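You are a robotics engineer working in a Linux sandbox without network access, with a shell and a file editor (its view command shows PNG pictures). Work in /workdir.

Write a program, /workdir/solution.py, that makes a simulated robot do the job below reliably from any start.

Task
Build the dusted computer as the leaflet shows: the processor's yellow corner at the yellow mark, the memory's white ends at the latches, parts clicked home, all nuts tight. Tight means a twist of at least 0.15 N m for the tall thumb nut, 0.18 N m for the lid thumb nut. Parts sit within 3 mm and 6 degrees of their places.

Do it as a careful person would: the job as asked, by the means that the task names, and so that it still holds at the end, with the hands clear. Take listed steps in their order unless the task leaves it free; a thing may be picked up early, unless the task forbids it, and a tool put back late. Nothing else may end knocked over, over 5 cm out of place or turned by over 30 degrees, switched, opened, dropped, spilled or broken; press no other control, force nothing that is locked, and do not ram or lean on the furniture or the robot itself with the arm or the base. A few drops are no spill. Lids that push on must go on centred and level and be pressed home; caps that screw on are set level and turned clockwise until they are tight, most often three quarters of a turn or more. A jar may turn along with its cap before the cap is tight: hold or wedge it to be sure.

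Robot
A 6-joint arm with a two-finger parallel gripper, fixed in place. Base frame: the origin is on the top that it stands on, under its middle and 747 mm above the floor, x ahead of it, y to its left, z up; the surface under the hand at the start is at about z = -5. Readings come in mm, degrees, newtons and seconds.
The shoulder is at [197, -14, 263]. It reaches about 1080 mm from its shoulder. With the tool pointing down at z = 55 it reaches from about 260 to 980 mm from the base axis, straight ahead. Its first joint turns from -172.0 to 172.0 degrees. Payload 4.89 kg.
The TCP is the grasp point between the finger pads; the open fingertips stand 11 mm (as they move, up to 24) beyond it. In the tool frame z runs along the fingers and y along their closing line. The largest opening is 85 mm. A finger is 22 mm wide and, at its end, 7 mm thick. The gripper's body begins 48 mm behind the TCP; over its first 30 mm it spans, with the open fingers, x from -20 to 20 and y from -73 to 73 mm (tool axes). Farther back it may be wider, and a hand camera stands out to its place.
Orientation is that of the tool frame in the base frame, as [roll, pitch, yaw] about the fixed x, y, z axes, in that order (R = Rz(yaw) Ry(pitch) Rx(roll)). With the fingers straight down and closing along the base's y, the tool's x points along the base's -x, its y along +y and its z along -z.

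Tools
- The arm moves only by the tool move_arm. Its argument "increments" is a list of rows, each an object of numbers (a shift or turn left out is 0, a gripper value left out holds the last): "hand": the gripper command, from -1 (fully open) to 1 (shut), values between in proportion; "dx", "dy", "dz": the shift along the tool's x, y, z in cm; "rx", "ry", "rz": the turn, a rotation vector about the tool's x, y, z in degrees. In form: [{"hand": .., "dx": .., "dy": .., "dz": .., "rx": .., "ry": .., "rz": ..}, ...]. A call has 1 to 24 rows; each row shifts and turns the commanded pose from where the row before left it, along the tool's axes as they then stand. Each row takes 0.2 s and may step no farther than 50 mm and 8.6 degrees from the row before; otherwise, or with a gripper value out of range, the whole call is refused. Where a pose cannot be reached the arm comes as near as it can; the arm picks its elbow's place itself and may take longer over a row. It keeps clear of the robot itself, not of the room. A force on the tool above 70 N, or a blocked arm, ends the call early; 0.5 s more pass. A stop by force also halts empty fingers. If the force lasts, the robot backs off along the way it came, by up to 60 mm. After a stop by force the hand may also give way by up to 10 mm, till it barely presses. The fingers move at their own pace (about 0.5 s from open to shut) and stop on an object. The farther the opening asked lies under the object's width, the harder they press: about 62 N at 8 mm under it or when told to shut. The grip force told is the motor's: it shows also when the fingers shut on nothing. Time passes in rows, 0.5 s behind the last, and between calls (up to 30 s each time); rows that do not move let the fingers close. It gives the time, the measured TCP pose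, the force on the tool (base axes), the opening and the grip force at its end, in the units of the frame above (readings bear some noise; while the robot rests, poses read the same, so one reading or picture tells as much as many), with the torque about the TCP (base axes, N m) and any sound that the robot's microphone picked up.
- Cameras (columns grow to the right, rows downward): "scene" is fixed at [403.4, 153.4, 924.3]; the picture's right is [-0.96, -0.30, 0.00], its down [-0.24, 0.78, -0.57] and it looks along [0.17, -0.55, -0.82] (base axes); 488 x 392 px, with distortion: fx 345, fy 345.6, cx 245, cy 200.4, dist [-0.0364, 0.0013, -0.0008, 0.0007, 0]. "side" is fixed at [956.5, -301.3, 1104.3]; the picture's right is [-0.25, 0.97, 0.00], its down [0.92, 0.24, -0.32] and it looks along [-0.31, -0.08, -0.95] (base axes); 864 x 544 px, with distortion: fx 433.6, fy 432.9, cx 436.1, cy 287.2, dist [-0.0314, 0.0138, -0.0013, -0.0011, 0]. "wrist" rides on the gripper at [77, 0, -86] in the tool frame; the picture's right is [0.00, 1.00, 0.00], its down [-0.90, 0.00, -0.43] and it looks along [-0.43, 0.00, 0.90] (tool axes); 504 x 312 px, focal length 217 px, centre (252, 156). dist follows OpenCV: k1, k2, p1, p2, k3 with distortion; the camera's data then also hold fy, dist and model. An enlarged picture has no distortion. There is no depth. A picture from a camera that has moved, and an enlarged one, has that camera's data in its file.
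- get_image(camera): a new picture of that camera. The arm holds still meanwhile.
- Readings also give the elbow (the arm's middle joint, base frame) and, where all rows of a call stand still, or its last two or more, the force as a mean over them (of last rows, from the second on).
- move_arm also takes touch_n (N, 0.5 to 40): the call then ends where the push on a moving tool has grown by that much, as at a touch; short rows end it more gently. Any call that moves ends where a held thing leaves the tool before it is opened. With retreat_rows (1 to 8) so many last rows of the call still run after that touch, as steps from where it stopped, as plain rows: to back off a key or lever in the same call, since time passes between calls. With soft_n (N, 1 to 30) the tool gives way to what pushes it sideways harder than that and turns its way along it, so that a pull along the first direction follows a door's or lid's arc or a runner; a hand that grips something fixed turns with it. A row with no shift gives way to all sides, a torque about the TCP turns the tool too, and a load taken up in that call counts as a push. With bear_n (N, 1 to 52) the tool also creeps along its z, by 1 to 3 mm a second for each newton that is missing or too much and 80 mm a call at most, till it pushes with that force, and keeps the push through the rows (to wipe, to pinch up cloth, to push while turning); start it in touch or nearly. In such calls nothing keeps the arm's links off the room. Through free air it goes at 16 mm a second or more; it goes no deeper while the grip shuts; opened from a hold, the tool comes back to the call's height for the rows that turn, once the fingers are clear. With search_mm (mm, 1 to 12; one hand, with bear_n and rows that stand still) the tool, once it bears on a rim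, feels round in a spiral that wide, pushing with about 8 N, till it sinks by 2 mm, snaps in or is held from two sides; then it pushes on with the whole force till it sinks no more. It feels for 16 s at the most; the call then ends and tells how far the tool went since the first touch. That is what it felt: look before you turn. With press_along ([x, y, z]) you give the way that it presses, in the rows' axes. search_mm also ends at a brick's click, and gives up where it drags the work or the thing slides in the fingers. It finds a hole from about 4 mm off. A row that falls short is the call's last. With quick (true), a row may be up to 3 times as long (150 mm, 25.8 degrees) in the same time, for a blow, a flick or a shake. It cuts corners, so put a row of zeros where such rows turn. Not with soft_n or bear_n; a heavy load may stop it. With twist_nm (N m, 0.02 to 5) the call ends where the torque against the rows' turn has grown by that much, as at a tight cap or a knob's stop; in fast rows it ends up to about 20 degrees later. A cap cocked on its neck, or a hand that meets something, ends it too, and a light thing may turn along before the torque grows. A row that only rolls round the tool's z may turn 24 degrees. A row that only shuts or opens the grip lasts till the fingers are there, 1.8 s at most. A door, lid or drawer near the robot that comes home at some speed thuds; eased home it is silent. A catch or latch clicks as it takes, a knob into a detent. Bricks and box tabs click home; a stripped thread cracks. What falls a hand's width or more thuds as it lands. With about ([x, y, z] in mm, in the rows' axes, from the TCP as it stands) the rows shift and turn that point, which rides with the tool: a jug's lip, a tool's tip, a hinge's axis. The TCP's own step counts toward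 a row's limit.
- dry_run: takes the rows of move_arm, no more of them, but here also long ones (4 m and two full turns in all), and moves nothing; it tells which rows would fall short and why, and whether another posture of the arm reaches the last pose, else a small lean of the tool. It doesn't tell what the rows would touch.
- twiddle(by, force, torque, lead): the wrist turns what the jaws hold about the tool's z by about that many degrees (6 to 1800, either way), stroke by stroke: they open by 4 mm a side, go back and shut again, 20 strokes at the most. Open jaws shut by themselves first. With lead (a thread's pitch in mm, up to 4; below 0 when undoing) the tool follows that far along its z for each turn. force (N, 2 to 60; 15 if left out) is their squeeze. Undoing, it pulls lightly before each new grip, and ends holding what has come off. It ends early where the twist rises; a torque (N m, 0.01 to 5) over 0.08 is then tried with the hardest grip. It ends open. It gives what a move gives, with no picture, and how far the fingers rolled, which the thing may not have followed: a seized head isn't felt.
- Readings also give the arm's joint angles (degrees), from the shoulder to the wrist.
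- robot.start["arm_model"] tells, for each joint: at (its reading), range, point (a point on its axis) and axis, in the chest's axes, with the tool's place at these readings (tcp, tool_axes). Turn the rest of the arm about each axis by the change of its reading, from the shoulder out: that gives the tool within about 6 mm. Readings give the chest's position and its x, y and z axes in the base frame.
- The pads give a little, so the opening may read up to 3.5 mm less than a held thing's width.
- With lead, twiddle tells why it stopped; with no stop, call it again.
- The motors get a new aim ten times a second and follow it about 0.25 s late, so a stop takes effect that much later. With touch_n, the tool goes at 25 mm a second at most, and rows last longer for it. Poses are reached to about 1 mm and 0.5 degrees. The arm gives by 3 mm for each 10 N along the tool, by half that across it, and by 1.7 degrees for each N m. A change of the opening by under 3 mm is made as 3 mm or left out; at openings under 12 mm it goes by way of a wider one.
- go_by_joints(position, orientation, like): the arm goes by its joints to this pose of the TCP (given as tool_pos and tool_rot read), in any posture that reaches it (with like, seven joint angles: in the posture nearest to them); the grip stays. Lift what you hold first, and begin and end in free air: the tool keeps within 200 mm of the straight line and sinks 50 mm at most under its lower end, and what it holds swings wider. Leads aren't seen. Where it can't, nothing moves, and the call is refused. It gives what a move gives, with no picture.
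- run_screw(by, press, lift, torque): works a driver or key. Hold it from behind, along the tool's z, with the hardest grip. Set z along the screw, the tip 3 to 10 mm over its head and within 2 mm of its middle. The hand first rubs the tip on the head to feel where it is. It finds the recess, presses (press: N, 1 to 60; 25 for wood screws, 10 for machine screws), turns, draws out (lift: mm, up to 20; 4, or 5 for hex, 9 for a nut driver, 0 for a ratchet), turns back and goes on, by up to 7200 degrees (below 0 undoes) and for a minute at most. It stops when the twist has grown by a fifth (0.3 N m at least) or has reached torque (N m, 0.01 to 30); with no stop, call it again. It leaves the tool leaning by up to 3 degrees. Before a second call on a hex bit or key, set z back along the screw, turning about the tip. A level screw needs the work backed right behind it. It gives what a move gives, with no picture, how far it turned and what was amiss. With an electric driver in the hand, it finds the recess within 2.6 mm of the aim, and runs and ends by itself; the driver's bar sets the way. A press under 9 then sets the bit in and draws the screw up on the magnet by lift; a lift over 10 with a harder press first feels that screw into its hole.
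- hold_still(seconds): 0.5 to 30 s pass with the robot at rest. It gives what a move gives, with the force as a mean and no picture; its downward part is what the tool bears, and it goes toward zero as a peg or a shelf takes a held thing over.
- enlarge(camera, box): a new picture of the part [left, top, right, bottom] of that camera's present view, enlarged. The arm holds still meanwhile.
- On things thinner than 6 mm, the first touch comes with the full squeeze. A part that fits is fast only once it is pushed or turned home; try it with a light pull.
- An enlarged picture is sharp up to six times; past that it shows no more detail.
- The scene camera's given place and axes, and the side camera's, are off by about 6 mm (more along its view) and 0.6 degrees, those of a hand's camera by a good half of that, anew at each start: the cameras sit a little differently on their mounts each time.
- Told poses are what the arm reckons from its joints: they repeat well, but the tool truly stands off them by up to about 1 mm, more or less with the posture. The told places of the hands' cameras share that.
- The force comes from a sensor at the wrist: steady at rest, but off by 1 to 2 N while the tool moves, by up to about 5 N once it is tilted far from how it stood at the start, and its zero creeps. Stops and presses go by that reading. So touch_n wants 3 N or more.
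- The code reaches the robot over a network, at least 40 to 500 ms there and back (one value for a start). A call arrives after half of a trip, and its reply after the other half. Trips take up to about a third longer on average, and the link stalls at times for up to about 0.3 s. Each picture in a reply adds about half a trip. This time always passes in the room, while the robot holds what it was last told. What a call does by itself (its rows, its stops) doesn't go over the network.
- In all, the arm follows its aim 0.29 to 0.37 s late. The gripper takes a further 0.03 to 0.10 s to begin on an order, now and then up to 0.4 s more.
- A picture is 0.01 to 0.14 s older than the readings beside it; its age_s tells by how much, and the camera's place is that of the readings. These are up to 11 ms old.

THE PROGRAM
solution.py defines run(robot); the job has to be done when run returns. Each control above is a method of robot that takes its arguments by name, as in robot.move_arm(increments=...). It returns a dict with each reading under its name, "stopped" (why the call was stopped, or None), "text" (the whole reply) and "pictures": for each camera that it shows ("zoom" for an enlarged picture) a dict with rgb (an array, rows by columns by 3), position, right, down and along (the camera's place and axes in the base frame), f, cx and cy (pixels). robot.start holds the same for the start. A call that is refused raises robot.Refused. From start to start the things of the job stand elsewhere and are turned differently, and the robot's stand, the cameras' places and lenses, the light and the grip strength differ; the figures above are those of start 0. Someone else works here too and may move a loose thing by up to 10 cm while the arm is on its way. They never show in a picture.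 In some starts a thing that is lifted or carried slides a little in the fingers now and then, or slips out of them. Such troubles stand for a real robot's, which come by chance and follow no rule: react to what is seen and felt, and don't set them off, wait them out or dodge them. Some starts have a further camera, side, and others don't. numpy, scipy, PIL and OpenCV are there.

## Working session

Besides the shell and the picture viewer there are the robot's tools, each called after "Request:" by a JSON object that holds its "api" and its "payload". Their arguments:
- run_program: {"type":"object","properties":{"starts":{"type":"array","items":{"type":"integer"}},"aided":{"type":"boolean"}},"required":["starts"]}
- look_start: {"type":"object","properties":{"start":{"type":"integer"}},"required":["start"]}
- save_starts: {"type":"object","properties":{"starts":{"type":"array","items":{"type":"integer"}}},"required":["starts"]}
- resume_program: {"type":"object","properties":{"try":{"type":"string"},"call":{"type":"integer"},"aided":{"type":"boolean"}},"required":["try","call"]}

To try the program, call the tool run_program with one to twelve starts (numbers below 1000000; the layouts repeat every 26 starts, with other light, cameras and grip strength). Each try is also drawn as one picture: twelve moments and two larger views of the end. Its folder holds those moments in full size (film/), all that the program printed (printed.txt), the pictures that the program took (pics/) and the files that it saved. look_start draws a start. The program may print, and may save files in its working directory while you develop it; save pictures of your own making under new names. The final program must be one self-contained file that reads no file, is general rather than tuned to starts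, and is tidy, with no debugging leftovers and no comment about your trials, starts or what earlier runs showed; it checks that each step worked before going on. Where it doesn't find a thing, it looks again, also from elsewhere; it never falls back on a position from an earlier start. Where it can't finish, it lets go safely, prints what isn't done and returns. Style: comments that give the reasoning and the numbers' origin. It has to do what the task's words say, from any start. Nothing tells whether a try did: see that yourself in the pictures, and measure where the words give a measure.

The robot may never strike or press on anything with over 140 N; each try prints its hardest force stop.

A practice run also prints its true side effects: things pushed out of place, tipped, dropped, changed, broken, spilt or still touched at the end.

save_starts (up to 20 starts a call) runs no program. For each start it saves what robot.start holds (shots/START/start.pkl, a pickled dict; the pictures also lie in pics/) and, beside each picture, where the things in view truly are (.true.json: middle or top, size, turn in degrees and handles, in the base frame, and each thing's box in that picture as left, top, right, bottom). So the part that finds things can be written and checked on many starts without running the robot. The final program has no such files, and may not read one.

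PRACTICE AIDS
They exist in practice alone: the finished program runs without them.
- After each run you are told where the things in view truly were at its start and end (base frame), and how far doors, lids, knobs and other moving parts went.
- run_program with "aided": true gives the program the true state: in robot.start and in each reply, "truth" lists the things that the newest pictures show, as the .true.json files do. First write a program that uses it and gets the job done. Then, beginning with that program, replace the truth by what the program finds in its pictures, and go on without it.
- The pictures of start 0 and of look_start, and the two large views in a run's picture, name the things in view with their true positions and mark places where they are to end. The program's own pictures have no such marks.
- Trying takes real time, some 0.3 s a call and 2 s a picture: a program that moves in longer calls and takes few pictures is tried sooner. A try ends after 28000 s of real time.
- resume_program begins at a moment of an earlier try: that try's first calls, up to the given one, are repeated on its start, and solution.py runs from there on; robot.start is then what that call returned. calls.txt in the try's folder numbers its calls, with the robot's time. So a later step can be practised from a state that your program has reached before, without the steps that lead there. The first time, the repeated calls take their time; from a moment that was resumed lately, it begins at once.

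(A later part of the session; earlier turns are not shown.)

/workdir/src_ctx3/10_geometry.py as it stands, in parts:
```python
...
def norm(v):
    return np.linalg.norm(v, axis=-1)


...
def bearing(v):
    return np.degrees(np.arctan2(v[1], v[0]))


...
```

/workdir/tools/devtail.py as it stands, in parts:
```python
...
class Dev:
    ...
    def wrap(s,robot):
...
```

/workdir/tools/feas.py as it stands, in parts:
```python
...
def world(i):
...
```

```bash
cd /workdir && cat src/80_builder.py; cat tools/build.py; cat tools/dev.py; ls exp tools runs
```

```text
# ----------------------------------------------------------------- builder

MOST_MOVES = 10  # how often a part may be taken up before the job is given up
# Two and a half times the twist asked for, since a reading is off by up to 0.15 N m,
# and half of what the fingers can bring to bear.
TIGHT = 0.45
STROKE_STEP = 20  # degrees of a row that turns a nut


class Builder:
    """The steps of the job."""

    def __init__(self, robot):
        self.arm = Arm(robot)
        self.bench = Bench(self.arm)
        self.eyes = Eyes(self.bench)
        self.grip = None  # the grip last taken

    def grasp(self, part, grip):
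        arm, bench, views = self.arm, self.bench, []

        def goal(rise):
            return shift(z=rise) @ part.lie @ grip.coming

        bench.travel(bench.free_above(goal(70)))
        arm.jaws(OPEN)
        self.eyes.look_at(part, views)
        arm.jaws(grip.opening)
        above = max(22, 8 + apply(part.T, part.shape.points)[:, 2].max() - apply(goal(0), fingertip(grip.width) * Z)[2])
        if not arm.line(goal(above), 10, touch_n=6):
            raise Astray()
        self.eyes.look_at(part, views)
        arm.settle(goal(above), 0.5)
        if not arm.line(goal(0), 4, touch_n=5) and apart(arm.tool, goal(0))[0] > 2:
            raise Astray()
        arm.settle(goal(0), 0.6, 1)
        DEV.keep("before", [self.arm.picture()], [(part, part.T)])
        if not arm.grip(grip.width):
            raise Astray(part)
        # The jaws bring the part to their middle and square to their pads; the rest of their miss stays.
        miss = to_twist(inv(arm.tool) @ goal(0)) * (1, 0, 1, 0, 1, 0)
        bench.held, bench.in_hand, self.grip = part, from_twist(miss) @ inv(grip.T), grip
        if not arm.rise(25, 5, touch_n=8):
            self.let_go()
            raise Astray(part)
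        part.on = None

    def let_go(self):
        arm, bench = self.arm, self.bench
        arm.ease()
        bench.held.T, bench.held = arm.tool @ bench.in_hand, None
        arm.jaws(self.grip.opening)

    def withdraw(self):
        """Rise from a part and open the jaws wide, out of the camera's way."""
        if not self.arm.rise(50, 8, touch_n=5):
            raise Trouble("the fingers caught on something")
        self.arm.jaws(OPEN)

    def height(self, seat):
        """How far the held part is above a seat."""
        return (self.arm.tool @ self.bench.in_hand - seat.pose)[2, 3]

    def lower(self, seat, snaps=False):
        """Bring the held part down into a seat. Where it sticks, lift it, look again and try a little aside."""
        arm, bench = self.arm, self.bench

        def goal(rise, aside=0.0):
            tool = seat.pose @ inv(bench.in_hand)
            return shift(*(rise * Z + aside * unit(np.cross(tool[:3, 1], Z)))) @ tool

        bench.travel(bench.free_above(goal(seat.depth + 30)))
        self.eyes.look_at_seat(seat, 90, 2)
        # The grip fixes the part across the pads, so it is along them that it may be off.
        for attempt, aside in enumerate((0, 0, 0.7, -0.7, 1.4, -1.4)):
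            if not arm.line(goal(seat.depth + 5), 5, touch_n=8 if attempt else 4):
                raise Astray()
            if seat.base is not None:
                self.eyes.look_at_seat(seat, 45, 0.5)
                arm.settle(goal(seat.depth + 3, aside), angle=min(0.3, 30 / bench.held.shape.extent))
            arm.line(goal(-4, aside), 1, touch_n=3.5)
            allowed = seat.catch + 1.8 + 0.3 * attempt
            if self.height(seat) > allowed and attempt and seat.base is bench.frame:
                arm.bear(8, search_mm=3)
            DEV.log("height", attempt, self.height(seat))
            if self.height(seat) < allowed and (not snaps or self.press(seat, attempt > 1)):
                return
            arm.ease()
            if seat.base is None:
                raise Astray()
        raise Trouble("it does not go into its place")

    def press(self, seat, insist):
        """Press the held part, by steps up to the 45 N that a fit may take and a little more, till it snaps home.

        False if it stands on something and does not sink at all.
        """
        start = self.height(seat)
        for force in (15, 25, 35, 45, 52):
            self.arm.bear(force)
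            if self.arm.snapped:
                self.arm.bear(force)
                self.bench.held.clicked = True
                return True
            if force > 20 and start - self.height(seat) < 0.7 and not insist:
                break
        return start - self.height(seat) > 2.5 or self.height(seat) < 2

    def press_with_fingertips(self, part, seat):
        """Press home a part that slid in the fingers instead."""
        arm, top = self.arm, part.shape.points[:, 2].max()
        tool = shift(*apply(seat.pose, (0, 0, top + fingertip(0)))) @ pose((seat.pose @ part.grips[0].T)[:3, :3])
        tool = min((tool, tool @ turn(Z, 180)), key=self.bench.effort)
        self.bench.travel(shift(z=50) @ tool)
        arm.jaws(0)
        arm.line(shift(z=-2) @ tool, 3, touch_n=4)
        for force in (25, 40, 52):
            if not part.clicked:
                arm.bear(force)
                part.clicked = arm.snapped
        arm.ease()
        self.withdraw()

    def stroke(self, nut):
        """The tool pose at a nut from which the hand can turn farthest, and by how many steps."""
        bench, grip, runs = self.bench, nut.grips[0], [[]]
        tools = [nut.seat.pose @ turn(Z, angle) @ grip.T for angle in range(0, 360, STROKE_STEP)]
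        rolls = [(solution[0][6], tool) for tool in tools if (solution := self.arm.kinematics.solve(tool))]
        for roll, tool in sorted(rolls, key=first):
            if abs(roll) < 168 and bench.clearance(tool, grip.opening, bench.obstacles(nut)) > -1:
                runs[-1].append(tool)
            else:
                runs.append([])
        run = max(runs, key=len)
        if len(run) < 5:
            raise Trouble("there is no room to turn it")
        return run[0], len(run) - 1

    def screw(self, nut, turns=None):
        """Turn a nut down stroke by stroke, by so many turns, or else till it is tight."""
        arm, grip = self.arm, nut.grips[0]
        start, steps = self.stroke(nut)
        left = 360 * (nut.seat.catch / nut.pitch + 3 if turns is None else turns)
        arm.jaws(grip.opening)
        if apart(arm.tool, start)[0] > 8:
            self.bench.travel(start)
        while left > STROKE_STEP:
            back = arm.kinematics.solve(start)[0][6] - arm.reply["joint angles"][6]
            if abs(back) > 10:
                count = int(abs(back) / 23) + 1
                arm.roll(back / count, count, twist_nm=0.3)
            arm.line(start)
            arm.settle(start, 0.6, 0.6)
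            zero, begin = arm.twist, arm.reply["joint angles"][6]
            if not arm.grip(grip.width):
                raise Astray(nut)
            end = begin + min(steps * STROKE_STEP, left)
            # Fast while it runs freely, then by small steps with a reading after each.
            arm.roll(STROKE_STEP, int((end - begin) / STROKE_STEP), bear_n=3, twist_nm=0.3)
            DEV.log("twist", arm.twist - zero, arm.reply["joint angles"][6] - begin)
            while arm.twist - zero < TIGHT and arm.reply["joint angles"][6] < end - 10:
                arm.roll(5, 2)
                DEV.log("twist", arm.twist - zero)
            tight, left = arm.twist - zero >= TIGHT, left - (end - begin)
            arm.jaws(grip.opening)
            if tight:
                return
        if turns is None:
            raise Trouble("it does not get tight")

    def put_in(self, part, seat):
        self.lower(seat, part.snaps)
        above = self.height(seat)
        self.let_go()
        mate = next((other for other in self.bench.parts if other.name == part.name and other.built), None)
        # The first nut of a pair is left half a millimetre short, or it would cock what it holds.
        if part.pitch:
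            self.screw(part, None if mate else (min(above, seat.catch) - 0.8) / part.pitch)
        self.withdraw()
        if part.snaps and not part.clicked:
            self.press_with_fingertips(part, seat)
        if not (part.clicked if part.snaps else self.eyes.is_seated(part, seat)):
            raise Astray(part)
        if part.snaps:
            part.T = seat.pose
        part.built, part.on = True, seat.base
        if part.pitch and mate:
            for nut in (mate, part):
                self.screw(nut)
                self.withdraw()

    def set_down(self, part, seat):
        self.lower(seat)
        self.let_go()
        part.T, part.on = part.lie, seat.base
        self.withdraw()

    def advance(self, part):
        """Build a part in, or else bring it one step nearer to that."""
        bench = self.bench
        way = bench.direct_way(part, part.lie)
        finish = self.set_down if way is NO_WAY else self.put_in
        cost, grip, seat = bench.way_round(part, part.lie) if way is NO_WAY else way
        if grip is None:
            raise Trouble("the hand cannot get at it")
        DEV.log("way", finish.__name__, cost, grip.T, seat.T)
        self.grasp(part, grip)
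        finish(part, seat)

    def work(self):
        DEV.restore(self) or self.eyes.get_bearings()
        for part in self.bench.parts:
            while not part.built:
                DEV.mark(part.name, self)
                self.advance(part)


def run(robot):
    Builder(robot).work()
"build.py [final] [state.pkl] [extra.py]"
import sys,glob,re,base64,zlib
s='\n\n\n'.join(open(f).read().strip('\n') for f in sorted(glob.glob('/workdir/src/*.py')))+'\n'
if 'final' in sys.argv:
    s=s.replace('DEV.restore(self) or ','')
    s=''.join(l for l in s.splitlines(True) if not l.lstrip().startswith('DEV.'))
    assert 'DEV' not in s
else:
    st=[a for a in sys.argv if a.endswith('.pkl')]
    for a in sys.argv[1:]:
        if a.endswith('.py'): s+='\n'+open(a).read()
    s+='\nSTATE=%r\n'%(base64.b64encode(zlib.compress(open(st[0],'rb').read())) if st else None)+open('/workdir/tools/devtail.py').read()
compile(s,'solution.py','exec');open('/workdir/solution.py','w').write(s);print(len(s.splitlines()),'lines')
import pickle,sys,glob,cv2,numpy as np,json,time,itertools
from scipy.spatial.transform import Rotation
np.set_printoptions(suppress=True,precision=2,linewidth=170)
for f in sorted(glob.glob('/workdir/src/*.py')): exec(compile(open(f).read(),f,'exec'))
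def overlay(view,items,others=(),crop=True,sc=1,pad=25):
    im=view.rgb[...,::-1];im=(255*np.clip(im/max(60,np.percentile(im,99.5)),0,1)**.8).astype(np.uint8)
    im=cv2.resize(im,None,fx=sc,fy=sc,interpolation=cv2.INTER_CUBIC);A=[]
    for shape,T in items:
        _,px,_=view.outline(shape,T,others);A.append(px*sc)
        for u,v in px*sc-.5: cv2.circle(im,(int(u*16),int(v*16)),12,(255,0,255),-1,cv2.LINE_AA,4)
    A=np.vstack(A)
    if crop and len(A):
        lo=np.maximum(A.min(0)-pad,0).astype(int);hi=(A.max(0)+pad).astype(int);im=im[lo[1]:hi[1],lo[0]:hi[0]]
    return im
def sheet(ims,n,w,h,name='/workdir/out/m.png'):
    out=[]
    for im in ims:
        s=min(w/im.shape[1],h/im.shape[0]);im=cv2.resize(im,(int(im.shape[1]*s),int(im.shape[0]*s)),interpolation=cv2.INTER_AREA if s<1 else cv2.INTER_CUBIC)
        c=np.zeros((h,w,3),np.uint8);c[:im.shape[0],:im.shape[1]]=im;out.append(c)
    while len(out)%n: out.append(out[0]*0)
    cv2.imwrite(name,np.vstack([np.hstack(out[i:i+n]) for i in range(0,len(out),n)]))
def fit_params(views,build,p0,T,doubt,mount=None,reaches=(2,1.5,1,.7,.5,.5),others=(),fitf=False,sig=2):
    "fit pose + shape parameters (+ mount). build(**params)->Shape"
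    keys=list(p0);n=len(keys);f0=[v.focal for v in views]
    x=np.r_[np.zeros(6),to_twist(mount.error) if mount else np.zeros(6),0,[p0[k] for k in keys]].astype(float);x0=x.copy();x0[6:12]=0
    D=np.r_[doubt,MOUNT_DOUBT,1 if fitf else 1e-4,np.full(n,sig)]
    counts=[];orig=Shape._shares
    def mk(x,record=False):
        it=iter(counts)
        def sh(self,l,least):
            if record: r=orig(self,l,least);counts.append(r);return r
            return next(it)
        if record: counts.clear()
        Shape._shares=sh
        try:
            s=build(**dict(zip(keys,x[13:])));P=T@from_twist(x[:6])
            if mount: mount.error=from_twist(x[6:12])
            for v,f in zip(views,f0): v.focal=f*(1+x[12]/100)
            return s,P,[s.outline(apply(inv(P),v.camera[:3,3]))[0] for v in views]
        finally: Shape._shares=orig
    for reach in reaches:
        s,P,allp=mk(x,True);M=[]
        for k,v in enumerate(views):
            for m in match_edges([v],s,P,reach,others):
                from scipy.spatial import cKDTree
                M.append((k,cKDTree(allp[k]).query(m[1])[1],m))
        def res(x):
            s,P,allp=mk(x);return np.concatenate([((views[k].project(allp[k][i],P)-m[3])*m[2]).sum(1) for k,i,m in M])
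        r=res(x);J=np.array([(res(x+d)-r)/.01 for d in .01*np.eye(len(x))]).T
        w=np.concatenate([m[4] for k,i,m in M]);wd=np.concatenate([np.full(len(i),m[5]) for k,i,m in M])
        for _ in range(5):
            t=w/(1+(r/(.35*wd))**2)**2/(.35*wd)**2
            st=-np.linalg.solve(J.T@(t[:,None]*J)+np.diag(D**-2.),J.T@(t*r)+(x-x0)/D**2);x=x+st;r=r+J@st
    s,P,_=mk(x,True)
    print('pose',to_twist(P),'yaw %.2f'%bearing(P[:3,0]),'up',P[:3,2].round(4)*57.3,'support %.2f'%np.mean((abs(r)<1)&(w>.15)),'med %.2f'%np.median(abs(r)),*(('mount',x[6:12],'f',x[12]) if mount else ()))
    print(', '.join(f'{k}={v:.2f}' for k,v in zip(keys,x[13:])))
    return s,P
def load(pattern,mount): return [View(pickle.load(open(f,'rb')),mount) for f in sorted(glob.glob(pattern))]
def truth(i):
    T={}
    for f in glob.glob(f'/workdir/shots/*/pics/*.true.json'):
        if int(f.split('/')[3])%26==i%26:
            for t in json.load(open(f))['things']:
                L=T.setdefault(t['name'],[])
                if all(norm(np.subtract(t['centre'],o['centre']))>8 for o in L): L.append(t)
    return T
def start(i): return pickle.load(open(f'/workdir/shots/{i}/start.pkl','rb'))

def stitched(i,k,verbose=False):
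    P=[[pickle.load(open(f'/workdir/runs/008_start{i}/s{k}_{r}{c}.pkl','rb')) for c in range(3)] for r in range(2)]
    I=[[p['rgb'].astype(np.float32)+.5 for p in row] for row in P];A=[np.ones(6)];b=[np.zeros(3)]
    for r in range(2):
        for c in range(3):
            for r2,c2 in ((r,c+1),(r+1,c)):
                if r2<2 and c2<3:
                    u,v=(I[r][c][:,-1],I[r2][c2][:,0]) if r2==r else (I[r][c][-1],I[r2][c2][0])
                    a=np.zeros(6);a[r*3+c]=1;a[r2*3+c2]=-1;A.append(a);b.append(np.median(np.log(v/u),0))
    g=np.exp(np.linalg.lstsq(np.array(A),np.array(b),rcond=None)[0])
    if verbose: print(i,k,g.T.round(2).tolist())
    p=dict(P[0][0]);p['rgb']=np.clip(np.vstack([np.hstack([I[r][c]*g[r*3+c] for c in range(3)]) for r in range(2)]),0,255).astype(np.uint8)
    p['truth']=[t for row in P for q in row for t in q['truth']]
    return p
def true_pose(t):
    n=t['name'];c=t['centre'];T=flat(*c,t['yaw'])
    if n=='tall thumb nut' and t['tilt']>45: return T@turn(Y,-78)@shift(z=-18.5)
    if n=='power module' and t['tilt']>45: return T@turn(X,90)@shift(z=-18)
    return T@shift(z=-t['size'][2]/2)
def kept(f):
    d=pickle.load(open(f,'rb'));m=Mount();m.error=d['error'];m.mat=d['mat'];V=[]
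    def sh(sol): s=Shape(1);s.solids=sol;return s
    for v in d['views']:
        T=v['told'];V.append(View(dict(rgb=cv2.imdecode(v['jpg'],1),position=T[:3,3],right=T[:3,0],down=T[:3,1],along=T[:3,2],f=v['f'],cx=v['c'][0],cy=v['c'][1]),m,[(sh(b),T) for b,T in v['blinds']]))
    return V,[(SHAPES[n](),T) for n,T in d['items']],[(sh(b),T) for b,T in d['others']]
SHAPES={'frame':frame_shape,'holder':holder_shape,'leaflet':leaflet_shape,'processor':processor_shape,'heat sink':sink_shape,'tall nut':tall_nut_shape,'fan':fan_shape,'memory stick':memory_shape,'network card':card_shape,'power module':power_shape,'drive':drive_shape,'lid':lid_shape,'lid nut':lid_nut_shape}

def ortho(v,T,x0,x1,y0,y1,z,sc=20,tick=2,plane='xy'):
    "rectified picture of plane z (or plane xz at y=z, yz at x=z) in frame T, with grid ticks"
    xs=np.arange(x0,x1,1/sc);ys=np.arange(y1,y0,-1/sc);gx,gy=np.meshgrid(xs,ys);gz=gx*0+z
    P=np.dstack({'xy':[gx,gy,gz],'xz':[gx,gz,gy],'yz':[gz,gx,gy],'yx':[gy,gx,gz]}[plane])
    px=(v.project(P,T)-.5).astype(np.float32);im=cv2.remap(v.rgb[...,::-1],px,None,cv2.INTER_CUBIC)
    im=(255*np.clip(im/max(60,np.percentile(im,99.5)),0,1)**.7).astype(np.uint8)
    for x in range(int(np.ceil(x0/tick))*tick,int(x1),tick):
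        u=int((x-x0)*sc);im[::6,u]=(0,255,255);cv2.putText(im,str(x),(u+1,10),0,.35,(255,0,255),1)
    for y in range(int(np.floor(y1/tick))*tick,int(y0),-tick):
        u=int((y1-y)*sc);im[u,::6]=(0,255,255);cv2.putText(im,str(y),(1,u-1),0,.35,(255,0,255),1)
    return im
exp:
base.py
dropdata.py
dry.py
e1.py
e2.py
e3.py
e4.py
e5.py
e6.py
tw.py

runs:
003_start0
004_start0
005_start0
006_start0
006_start17
006_start20
008_start1
008_start11
008_start17
008_start18
008_start20
008_start24
008_start25
008_start3
008_start6
008_start8
009_start0
010_start0
011_start0
012_start0
013_start0
014_start0
015_start0
016_start0
017_start0
018_start0
019_start0
020_start0
021_start0
022_start0
023_start1
023_start6
024_start1
024_start6
025_start11
025_start17
025_start20
025_start24
025_start3
025_start8
026_start0

tools:
ba.py
build.py
clue.py
col.py
det.py
dev.py
devtail.py
drops.py
ed.py
feas.py
hand.py
l
lay.py
lg
loc.py
m.py
meas1.py
meas2.py
meas3.py
mont.py
pick.py
plan.py
ps.py
reach.py
selfc.py
v.py
```

```bash
cd /workdir && cat tools/devtail.py; echo ------; cat tools/feas.py; echo ------; cat exp/dropdata.py; echo -----; cat tools/ed.py; echo ----; cat tools/lg; echo ---; cat tools/drops.py; echo ---; cat tools/loc.py; echo; sed -n '1,/#CUT/p' tools/ps.py
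```

```text
import pickle, time, traceback, base64, zlib
np.set_printoptions(suppress=True, precision=2, linewidth=250, legacy='1.25')
class Dev:
    NAMES={'frame':'computer frame','holder':'parts holder','tall nut':'tall thumb nut','fan':'cooling fan','drive':'solid state drive','lid':'window lid','lid nut':'lid thumb nut'}
    def __init__(s): s.f=None;s.n=0;s.k=0;s.truth={};s.t0=time.time();s.t=0;s.bench=None
    def wrap(s,robot):
        s.f=open('log.txt','w');s.rng=np.random.default_rng(int(abs(robot.start['tool_pos'][0])*1000+time.time()))
        class R:
            start=robot.start;Refused=robot.Refused
            def __getattr__(_,name):
                def f(**kw):
                    s.n+=1;drop=name=='move_arm' and s.sabotage(kw)
                    r=getattr(robot,name)(**kw)
                    if drop: s.log('DROP',r['text'].split('\n')[-1][:40]);s.n+=1;r=robot.move_arm(increments=[{'hand':1}])
                    s.take(r);return r
                return f
        s.take(robot.start);return R()
    drops={};fuse=None;holding=None;span=(3,32)
    def sabotage(s,kw):
        b=s.bench;held=b and b.held
        if held is not s.holding:
            s.holding=held;s.fuse=None
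            if held and s.drops.get(held.name,0)>s.rng.random(): s.fuse=int(s.rng.integers(*s.span));s.drops[held.name]-=1
        rows=kw['increments']
        if s.fuse is None or 'bear_n' in kw or 'hand' in rows[0]: return False
        if s.fuse>=len(rows): s.fuse-=len(rows);return False
        rows[s.fuse]['hand']=max(-1,1-2*(b.arm.opening+14)/85);kw['increments']=rows[:s.fuse+3];s.fuse=None
        return True
    def take(s,r):
        D={}
        for t in r.get('truth') or []: D.setdefault(t['name'],[]).append(t)
        s.truth.update(D)
    def fmt(s,x):
        if isinstance(x,(float,np.floating)): return '%.2f'%x
        if isinstance(x,np.ndarray) and x.shape==(4,4):
            e=Rotation.from_matrix(x[:3,:3]).as_euler('xyz',degrees=True);return '<%.1f %.1f %.1f|%.1f %.1f %.1f>'%(*x[:3,3],*e)
        if isinstance(x,(list,tuple,np.ndarray)): return '['+' '.join(s.fmt(v) for v in x)+']'
        return str(x)
    def log(s,*a):
        if s.f: print('%d'%s.n,*map(s.fmt,a),file=s.f,flush=True)
    def call(s,arm,control,kw):
        r=arm.reply;o={k:v for k,v in kw.items() if k not in('increments','press_along')}
        known=('time','tool_pos','tool_rot','ft_force','ft_torque','grip_width','grasp_force','joint angles','elbow','chest','joints allow','mean force')
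        extra=[l for l in r['text'].split('\n') if l and not l.startswith(known)]
        b=s.bench;rel=inv(b.frame.T)@arm.tool@(b.in_hand if b.held else np.eye(4)) if b and b.frame.T is not None else arm.tool
        s.log('  .',control[:5],len(kw.get('increments',())),*['%s=%s'%(k,s.fmt(v)) for k,v in o.items()],'t%d'%r['time'],rel,'F',(np.round(b.frame.T[:3,:3].T@r['ft_force'],1) if b and b.frame.T is not None else r['ft_force']),'w',r['grip_width'],r['grasp_force'],*extra)
    def keep(s,name,views,items=(),others=()):
        s.k+=1
        pickle.dump(dict(views=[dict(jpg=cv2.imencode('.jpg',v.rgb,[1,96,cv2.IMWRITE_JPEG_SAMPLING_FACTOR,0x111111])[1],told=v.told,f=v.focal,c=v.centre,blinds=[(b.solids,T) for b,T in v.blinds]) for v in views],error=views[0].mount.error,mat=views[0].mount.mat,items=[(t.name,T) for t,T in items],others=[(b.solids,T) for b,T in others]),open('v%04d_%s.pkl'%(s.n,name.replace(' ','')),'wb'))
    def seen(s,what,thing,fit,*a):
        e=''
        L=s.truth.get(s.NAMES.get(thing.name,thing.name))
        if L and fit.T is not None:
            m=apply(fit.T,(0,0,L[0]['size'][2]/2));t=min(L,key=lambda t:norm(m-t['centre']));e='err '+s.fmt(m-t['centre'])
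        s.log(what,thing.name,fit.T,'sup',fit.support,fit.count,'merit',fit.merit,e,*a)
    def mark(s,label,builder):
        b=builder.bench;a=b.arm
        st=dict(n=s.n,error=a.mount.error,mat=a.mount.mat,lens=a.told_lens,height=b.height,T=[t.T for t in (b.frame,b.holder,b.leaflet,*b.parts)],built=[p.built for p in b.parts],on=[p.on and p.on.name for p in b.parts],free=getattr(b,'mat',None))
        pickle.dump(st,open('state%04d.pkl'%s.n,'wb'));s.log('=====',label,'real %d'%(time.time()-s.t0))
    def restore(s,builder):
        s.bench=b=builder.bench;a=b.arm
        if not STATE: return False
        st=pickle.loads(zlib.decompress(base64.b64decode(STATE)));s.n+=st['n']
        a.mount.error,a.mount.mat,a.told_lens,b.height,b.mat=st['error'],st['mat'],st['lens'],st['height'],(st['free'] if st['free'].ndim==2 else ConvexHull(st['free'][:,0]).equations)
        for t,T in zip((b.frame,b.holder,b.leaflet,*b.parts),st['T']): t.T=T
        for p,x in zip(b.parts,st['built']): p.built=x
        N={t.name:t for t in (b.frame,b.holder,b.parts[1])}
        for k,p in enumerate(b.parts): p.on=N.get(st['on'][k]) if 'on' in st else p.seat.base if p.built else b.holder if p.berth else None
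        return True
DEV=Dev()
_run=run
def run(robot):
    try: _run(DEV.wrap(robot))
    except Exception: DEV.log(traceback.format_exc());print(traceback.format_exc()[-700:])
    DEV.log('end real',time.time()-DEV.t0)
------
exec(open('/workdir/tools/dev.py').read())
N={'frame':'computer frame','holder':'parts holder','tall nut':'tall thumb nut','fan':'cooling fan','drive':'solid state drive','lid':'window lid','lid nut':'lid thumb nut'}
class A: pass
def world(i):
    a=A();a.kinematics=Kinematics(start(0));a.opening=85
    b=Bench(a);parts=b.parts;T=truth(i)
    for t in (b.frame,b.holder,b.leaflet,*parts):
        L=T.get(N.get(t.name,t.name))
        if getattr(t,'berth',None) is not None: t.T=None if b.holder.T is None else t.berth.pose
        elif L: t.T=true_pose(L.pop())
    b.height=b.frame.T[2,3]-.5
    b.mat=ConvexHull((np.vstack([apply(t.T,t.corners(5))[:,:2] for t in (b.frame,b.holder,b.leaflet,*parts) if t.T is not None]))).equations
    return b
if __name__=='__main__':
  for i in range(26):
    b=world(i);o=[];t0=time.time()
    for p in b.parts:
        if p.T is not None:
            L=[]
            for _ in range(4):
                w=b.direct_way(p,p.lie)
                if w is not NO_WAY: L.append('%.0f'%w[0]);break
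                w=b.way_round(p,p.lie)
                if w is NO_WAY: L.append('NONE');break
                L.append('%.0f(%d:%.0f>%.0f)'%(w[0],w[1].cost,*[angle_between((T@w[1].T)[:3,2],-Z) for T in(p.T,w[2].pose)]));p.T=w[2].pose
            if L[0]=='NONE' or len(L)>2 or int(L[0].split('(')[0])>(120 if p.name in('tall nut','power module') else 60) or len(L)>1 and p.name not in('tall nut','power module'): o.append(p.name.split()[0]+' '+' '.join(L))
        p.T=p.seat.pose;p.built=True
    print(i,'%.0fs'%(time.time()-t0),'; '.join(o))
------
def work(self):
    DEV.restore(self) or self.eyes.get_bearings()
    b,a=self.bench,self.arm
    order=[0,1,4,2,3,8,11,12,5,7,9,6,10]
    for k in order:
        part=b.parts[k]
        try:
            way=b.direct_way(part,part.lie)
            cost,grip,seat=b.way_round(part,part.lie) if way is NO_WAY else way
            if grip is None: continue
            DEV.drops={part.name:1};DEV.span=(5,24)
            self.grasp(part,grip)
            tools=[shift(z=part.seat.depth+30)@part.seat.turned(t).pose@inv(b.in_hand) for t in range(0,360,30)]
            tools=[b.free_above(t) for t in ([shift(z=part.seat.depth+30)@seat.pose@inv(b.in_hand)] if way is not NO_WAY else tools)]
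            b.travel(min([t for t in tools if b.is_free(t)],key=b.effort))
            a.follow([a.aim]*24)
        except Slip:
            T=a.tool@b.in_hand;b.held=None;part.T=T;m=part.middle;part.T=None;part.on=None
            try:
                a.rise(50);a.jaws(OPEN)
                V=self.eyes.circle(lattice((-110,110),(-110,110),(0,30))+(*m[:2],b.height))
                DEV.keep('drop',V)
                pickle.dump(dict(k=k,slip=T,height=b.height,mat=b.mat,T=[t.T for t in (b.frame,b.holder,b.leaflet,*b.parts)],truth=dict(DEV.truth)),open('d%04d.pkl'%DEV.n,'wb'))
            except Trouble as e: DEV.log('TROUBLE2',e)
        except (Trouble,ValueError) as e:
            DEV.log('TROUBLE',part.name,e);b.held=None;a.jaws(min(85,a.opening+10));a.rise(60)
Builder.work=work
-----
def sub(f,*pairs):
    import glob
    p=glob.glob(f'/workdir/src/{f}*')[0] if f[0].isdigit() else f;s=open(p).read()
    for a,b in zip(pairs[::2],pairs[1::2]):
        if isinstance(a,tuple):
            i=s.index(a[0]);j=s.index(a[1],i+1) if a[1] else len(s);s=s[:i]+b+s[j:]
        else:
            assert a in s,a
            s=s.replace(a,b,1)
    open(p,'w').write(s)
----
#!/bin/bash
# lg FROM N [run]: condensed log
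R=${3:-$(ls -d /workdir/runs/*/ | sort | tail -1)}
sed -n "/$1/,\$p" $R/log.txt | awk '/refit/{k=$1 $2 $3 $4; if(k==last) next; last=k} /^  File|^    /{next} {print}' | sed 's/the force on the tool changed by as much as was asked; the commanded pose now lies on the row.s line, as far along as the tool got/TOUCH/; s/\(\.[0-9]\)0\b/\1/g; s/-0\.0\b/0/g; s/\b0\.0\b/0/g' | cut -c1-${W:-330} | head -$2
---
exec(open('/workdir/tools/dev.py').read())
N={'frame':'computer frame','holder':'parts holder','tall nut':'tall thumb nut','fan':'cooling fan','drive':'solid state drive','lid':'window lid','lid nut':'lid thumb nut'}
NAMES=[p.name for p in kit(None,None)]
def cases():
    for f in sorted(glob.glob('/workdir/runs/025*/d*.pkl')):
        d=pickle.load(open(f,'rb'));name=NAMES[d['k']]
        t=min(d['truth'][N.get(name,name)],key=lambda t:norm(np.subtract(t['centre'],d['slip'][:3,3])[:2]))
        yield f,d,name,t
if __name__=='__main__':
    ims=[]
    for f,d,name,t in cases():
        V,_,_=kept(f.replace('/d0','/v0').replace('.pkl','_drop.pkl'));v=V[1]
        c=v.project(np.array(t['centre']));r=int(v.scale(np.array(t['centre']))*(max(t['size'])/2+28))
        im=cv2.getRectSubPix(np.ascontiguousarray(v.rgb[...,::-1]),(2*r,2*r),tuple(c));im=(255*np.clip(im/max(60,np.percentile(v.rgb,99)),0,1)**.8).astype(np.uint8)
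        im=cv2.resize(im,(215,215),interpolation=cv2.INTER_AREA)
        cv2.putText(im,'%s t%d d%d'%(f.split('start')[1][:-4],t['tilt'],norm(np.subtract(t['centre'],d['slip'][:3,3])[:2])),(2,12),0,.42,(0,255,255));ims.append(im)
    sheet(ims,9,215,215)
---
__name__='x';exec(open('/workdir/tools/drops.py').read())
class DEV:
    R=[]
    def log(*a): DEV.R.append("%.2f"%a[-1])
ims=[];known={}
try: known=pickle.load(open('/workdir/out/known.pkl','rb'))
except Exception: pass
for f,d,name,t in cases():
    tag=f.split('start')[1][:-4]
    if not any(tag.startswith(a) for a in sys.argv[2:]): continue
    V,_,_=kept(f.replace('/d0','/v0').replace('.pkl','_drop.pkl'))
    b=Bench(None);things=(b.frame,b.holder,b.leaflet,*b.parts)
    for th,T in zip(things,d['T']): th.T=T
    for g in glob.glob('/workdir/out/known/%s_*'%tag.split('/')[0]):
        k,T=pickle.load(open(g,'rb'))
        if g[-5:]<tag[-5:] and k!=d['k']: b.parts[k].T=T
    p=b.parts[d['k']];t0=time.time();O=b.obstacles(p,b.stand)
    b.height=d['height'];b.mat=ConvexHull(d['mat'][:,0]).equations;fit=locate(V,p,[],O,b,d['height']+(115 if 'lid' in name else 60))
    m=apply(fit.T,(0,0,t['size'][2]/2));t=min(d['truth'][N.get(name,name)],key=lambda t:norm(m-t['centre']))
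    e=norm(m-t['centre']);tl=angle_between(fit.T[:3,2],Z)-t['tilt'];ok=e<2.5 and abs(tl)<4
    if ok: pickle.dump((d['k'],fit.T),open('/workdir/out/known/'+tag.replace('/','_'),'wb'))
    print(tag,name,'OK' if ok else 'BAD %.1f %.0f'%(e,tl),'%.2f %.2f %.0fs'%(fit.support,fit.merit,time.time()-t0),*DEV.R,flush=True);DEV.R.clear()
    if not ok or len(sys.argv[2])>4:
        for v in V[1:5:3]: ims.append(overlay(v,[(p.shape,fit.T)],O,pad=70))
if ims: sheet(ims,6,300,260,sys.argv[1])

__name__='x';exec(open('/workdir/tools/drops.py').read())
def load_case(f,d):
    tag=f.split('start')[1][:-4]
    V,_,_=kept(f.replace('/d0','/v0').replace('.pkl','_drop.pkl'))
    b=Bench(None);things=(b.frame,b.holder,b.leaflet,*b.parts);TT=None
    for th,T in zip(things,d['T']): th.T=T
    for g in glob.glob('/workdir/out/known/%s_*'%tag.split('/')[0]):
        k,T=pickle.load(open(g,'rb'))
        if g[-5:]<tag[-5:] and k!=d['k']: b.parts[k].T=T
        if g[-5:]==tag[-5:]: TT=T
    p=b.parts[d['k']];b.height=d['height'];b.mat=ConvexHull(d['mat'][:,0]).equations
    return V,b,p,b.obstacles(p,b.stand),TT
#CUT
```

View /workdir/out/a.png

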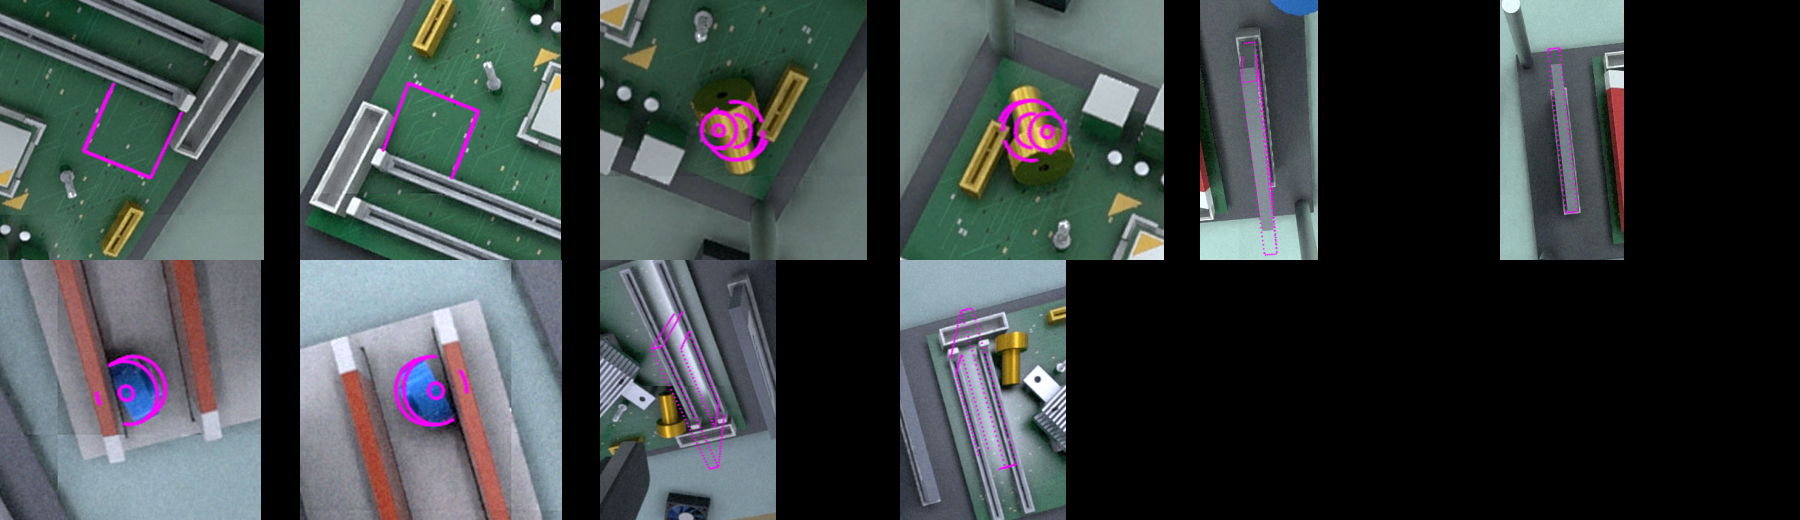

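```bash
cd /workdir && cp -r src src_ctx4 && cat > /tmp/l.py <<'EOF'
__name__='x';exec(open('/workdir/tools/feas.py').read())
for i in range(26):
    b=world(i);r=b.arm.kinematics.root;f=bearing(b.frame.T[:3,3]-r)
    L=[(wrap(bearing(t.T[:3,3]-r)-f),norm((t.T[:3,3]-r)[:2]),t.name) for t in (b.holder,*b.parts) if t.T is not None and getattr(t,'berth',None) is None]
    print(i,'frame %.0f r%.0f'%(f,norm((b.frame.T[:3,3]-r)[:2])),len(L),'| %.0f r%.0f %s'%min(L),'| %.0f r%.0f %s'%max(L),'| r %.0f %.0f'%(min(l[1] for l in L),max(l[1] for l in L)))
EOF
python3 /tmp/l.py
```

```text
0 frame -40 r704 9 | -2 r1045 lid | 35 r441 lid nut | r 384 1045
1 frame -15 r724 9 | -17 r490 holder | 15 r996 heat sink | r 391 1041
2 frame -18 r694 9 | -15 r417 holder | 21 r557 tall nut | r 326 1038
3 frame -28 r728 9 | -18 r508 holder | 16 r969 heat sink | r 320 1036
4 frame -25 r725 9 | -20 r513 holder | 16 r837 fan | r 293 1037
5 frame 0 r745 9 | -20 r394 holder | 15 r478 tall nut | r 353 1028
6 frame -15 r734 9 | -24 r542 power module | 19 r694 fan | r 313 1003
7 frame -19 r730 9 | -40 r515 power module | 16 r890 fan | r 325 1049
8 frame 61 r414 8 | -54 r333 lid | 25 r778 power module | r 333 848
9 frame -27 r738 9 | -20 r676 power module | 19 r891 heat sink | r 286 1015
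10 frame -7 r717 9 | -31 r279 power module | 23 r270 lid nut | r 270 1033
11 frame -40 r707 9 | -4 r1041 lid | 42 r371 power module | r 371 1041
12 frame -28 r696 9 | -14 r427 holder | 21 r765 fan | r 307 987
13 frame -12 r655 9 | -31 r503 power module | 18 r558 tall nut | r 412 1011
14 frame -24 r751 9 | -17 r593 power module | 19 r1010 heat sink | r 330 1047
15 frame -17 r710 8 | -36 r429 power module | 12 r1034 heat sink | r 359 1034
16 frame -23 r742 9 | -28 r459 power module | 22 r581 tall nut | r 419 1042
17 frame -14 r683 8 | -9 r178 lid nut | 28 r309 lid nut | r 178 1025
18 frame -22 r735 8 | -20 r311 lid nut | 15 r779 heat sink | r 311 1033
19 frame -22 r742 8 | -3 r375 lid nut | 17 r761 heat sink | r 332 1032
20 frame -6 r666 9 | -21 r389 holder | 21 r470 lid nut | r 389 960
21 frame -20 r743 9 | -17 r504 holder | 19 r988 heat sink | r 328 1014
22 frame -9 r743 9 | -37 r458 power module | 20 r431 lid nut | r 423 1036
23 frame -14 r705 9 | -17 r477 holder | 14 r1030 heat sink | r 202 1030
24 frame -59 r571 8 | -14 r920 lid | 50 r446 lid nut | r 446 924
25 frame -12 r706 9 | -12 r491 holder | 17 r592 heat sink | r 279 1050
```

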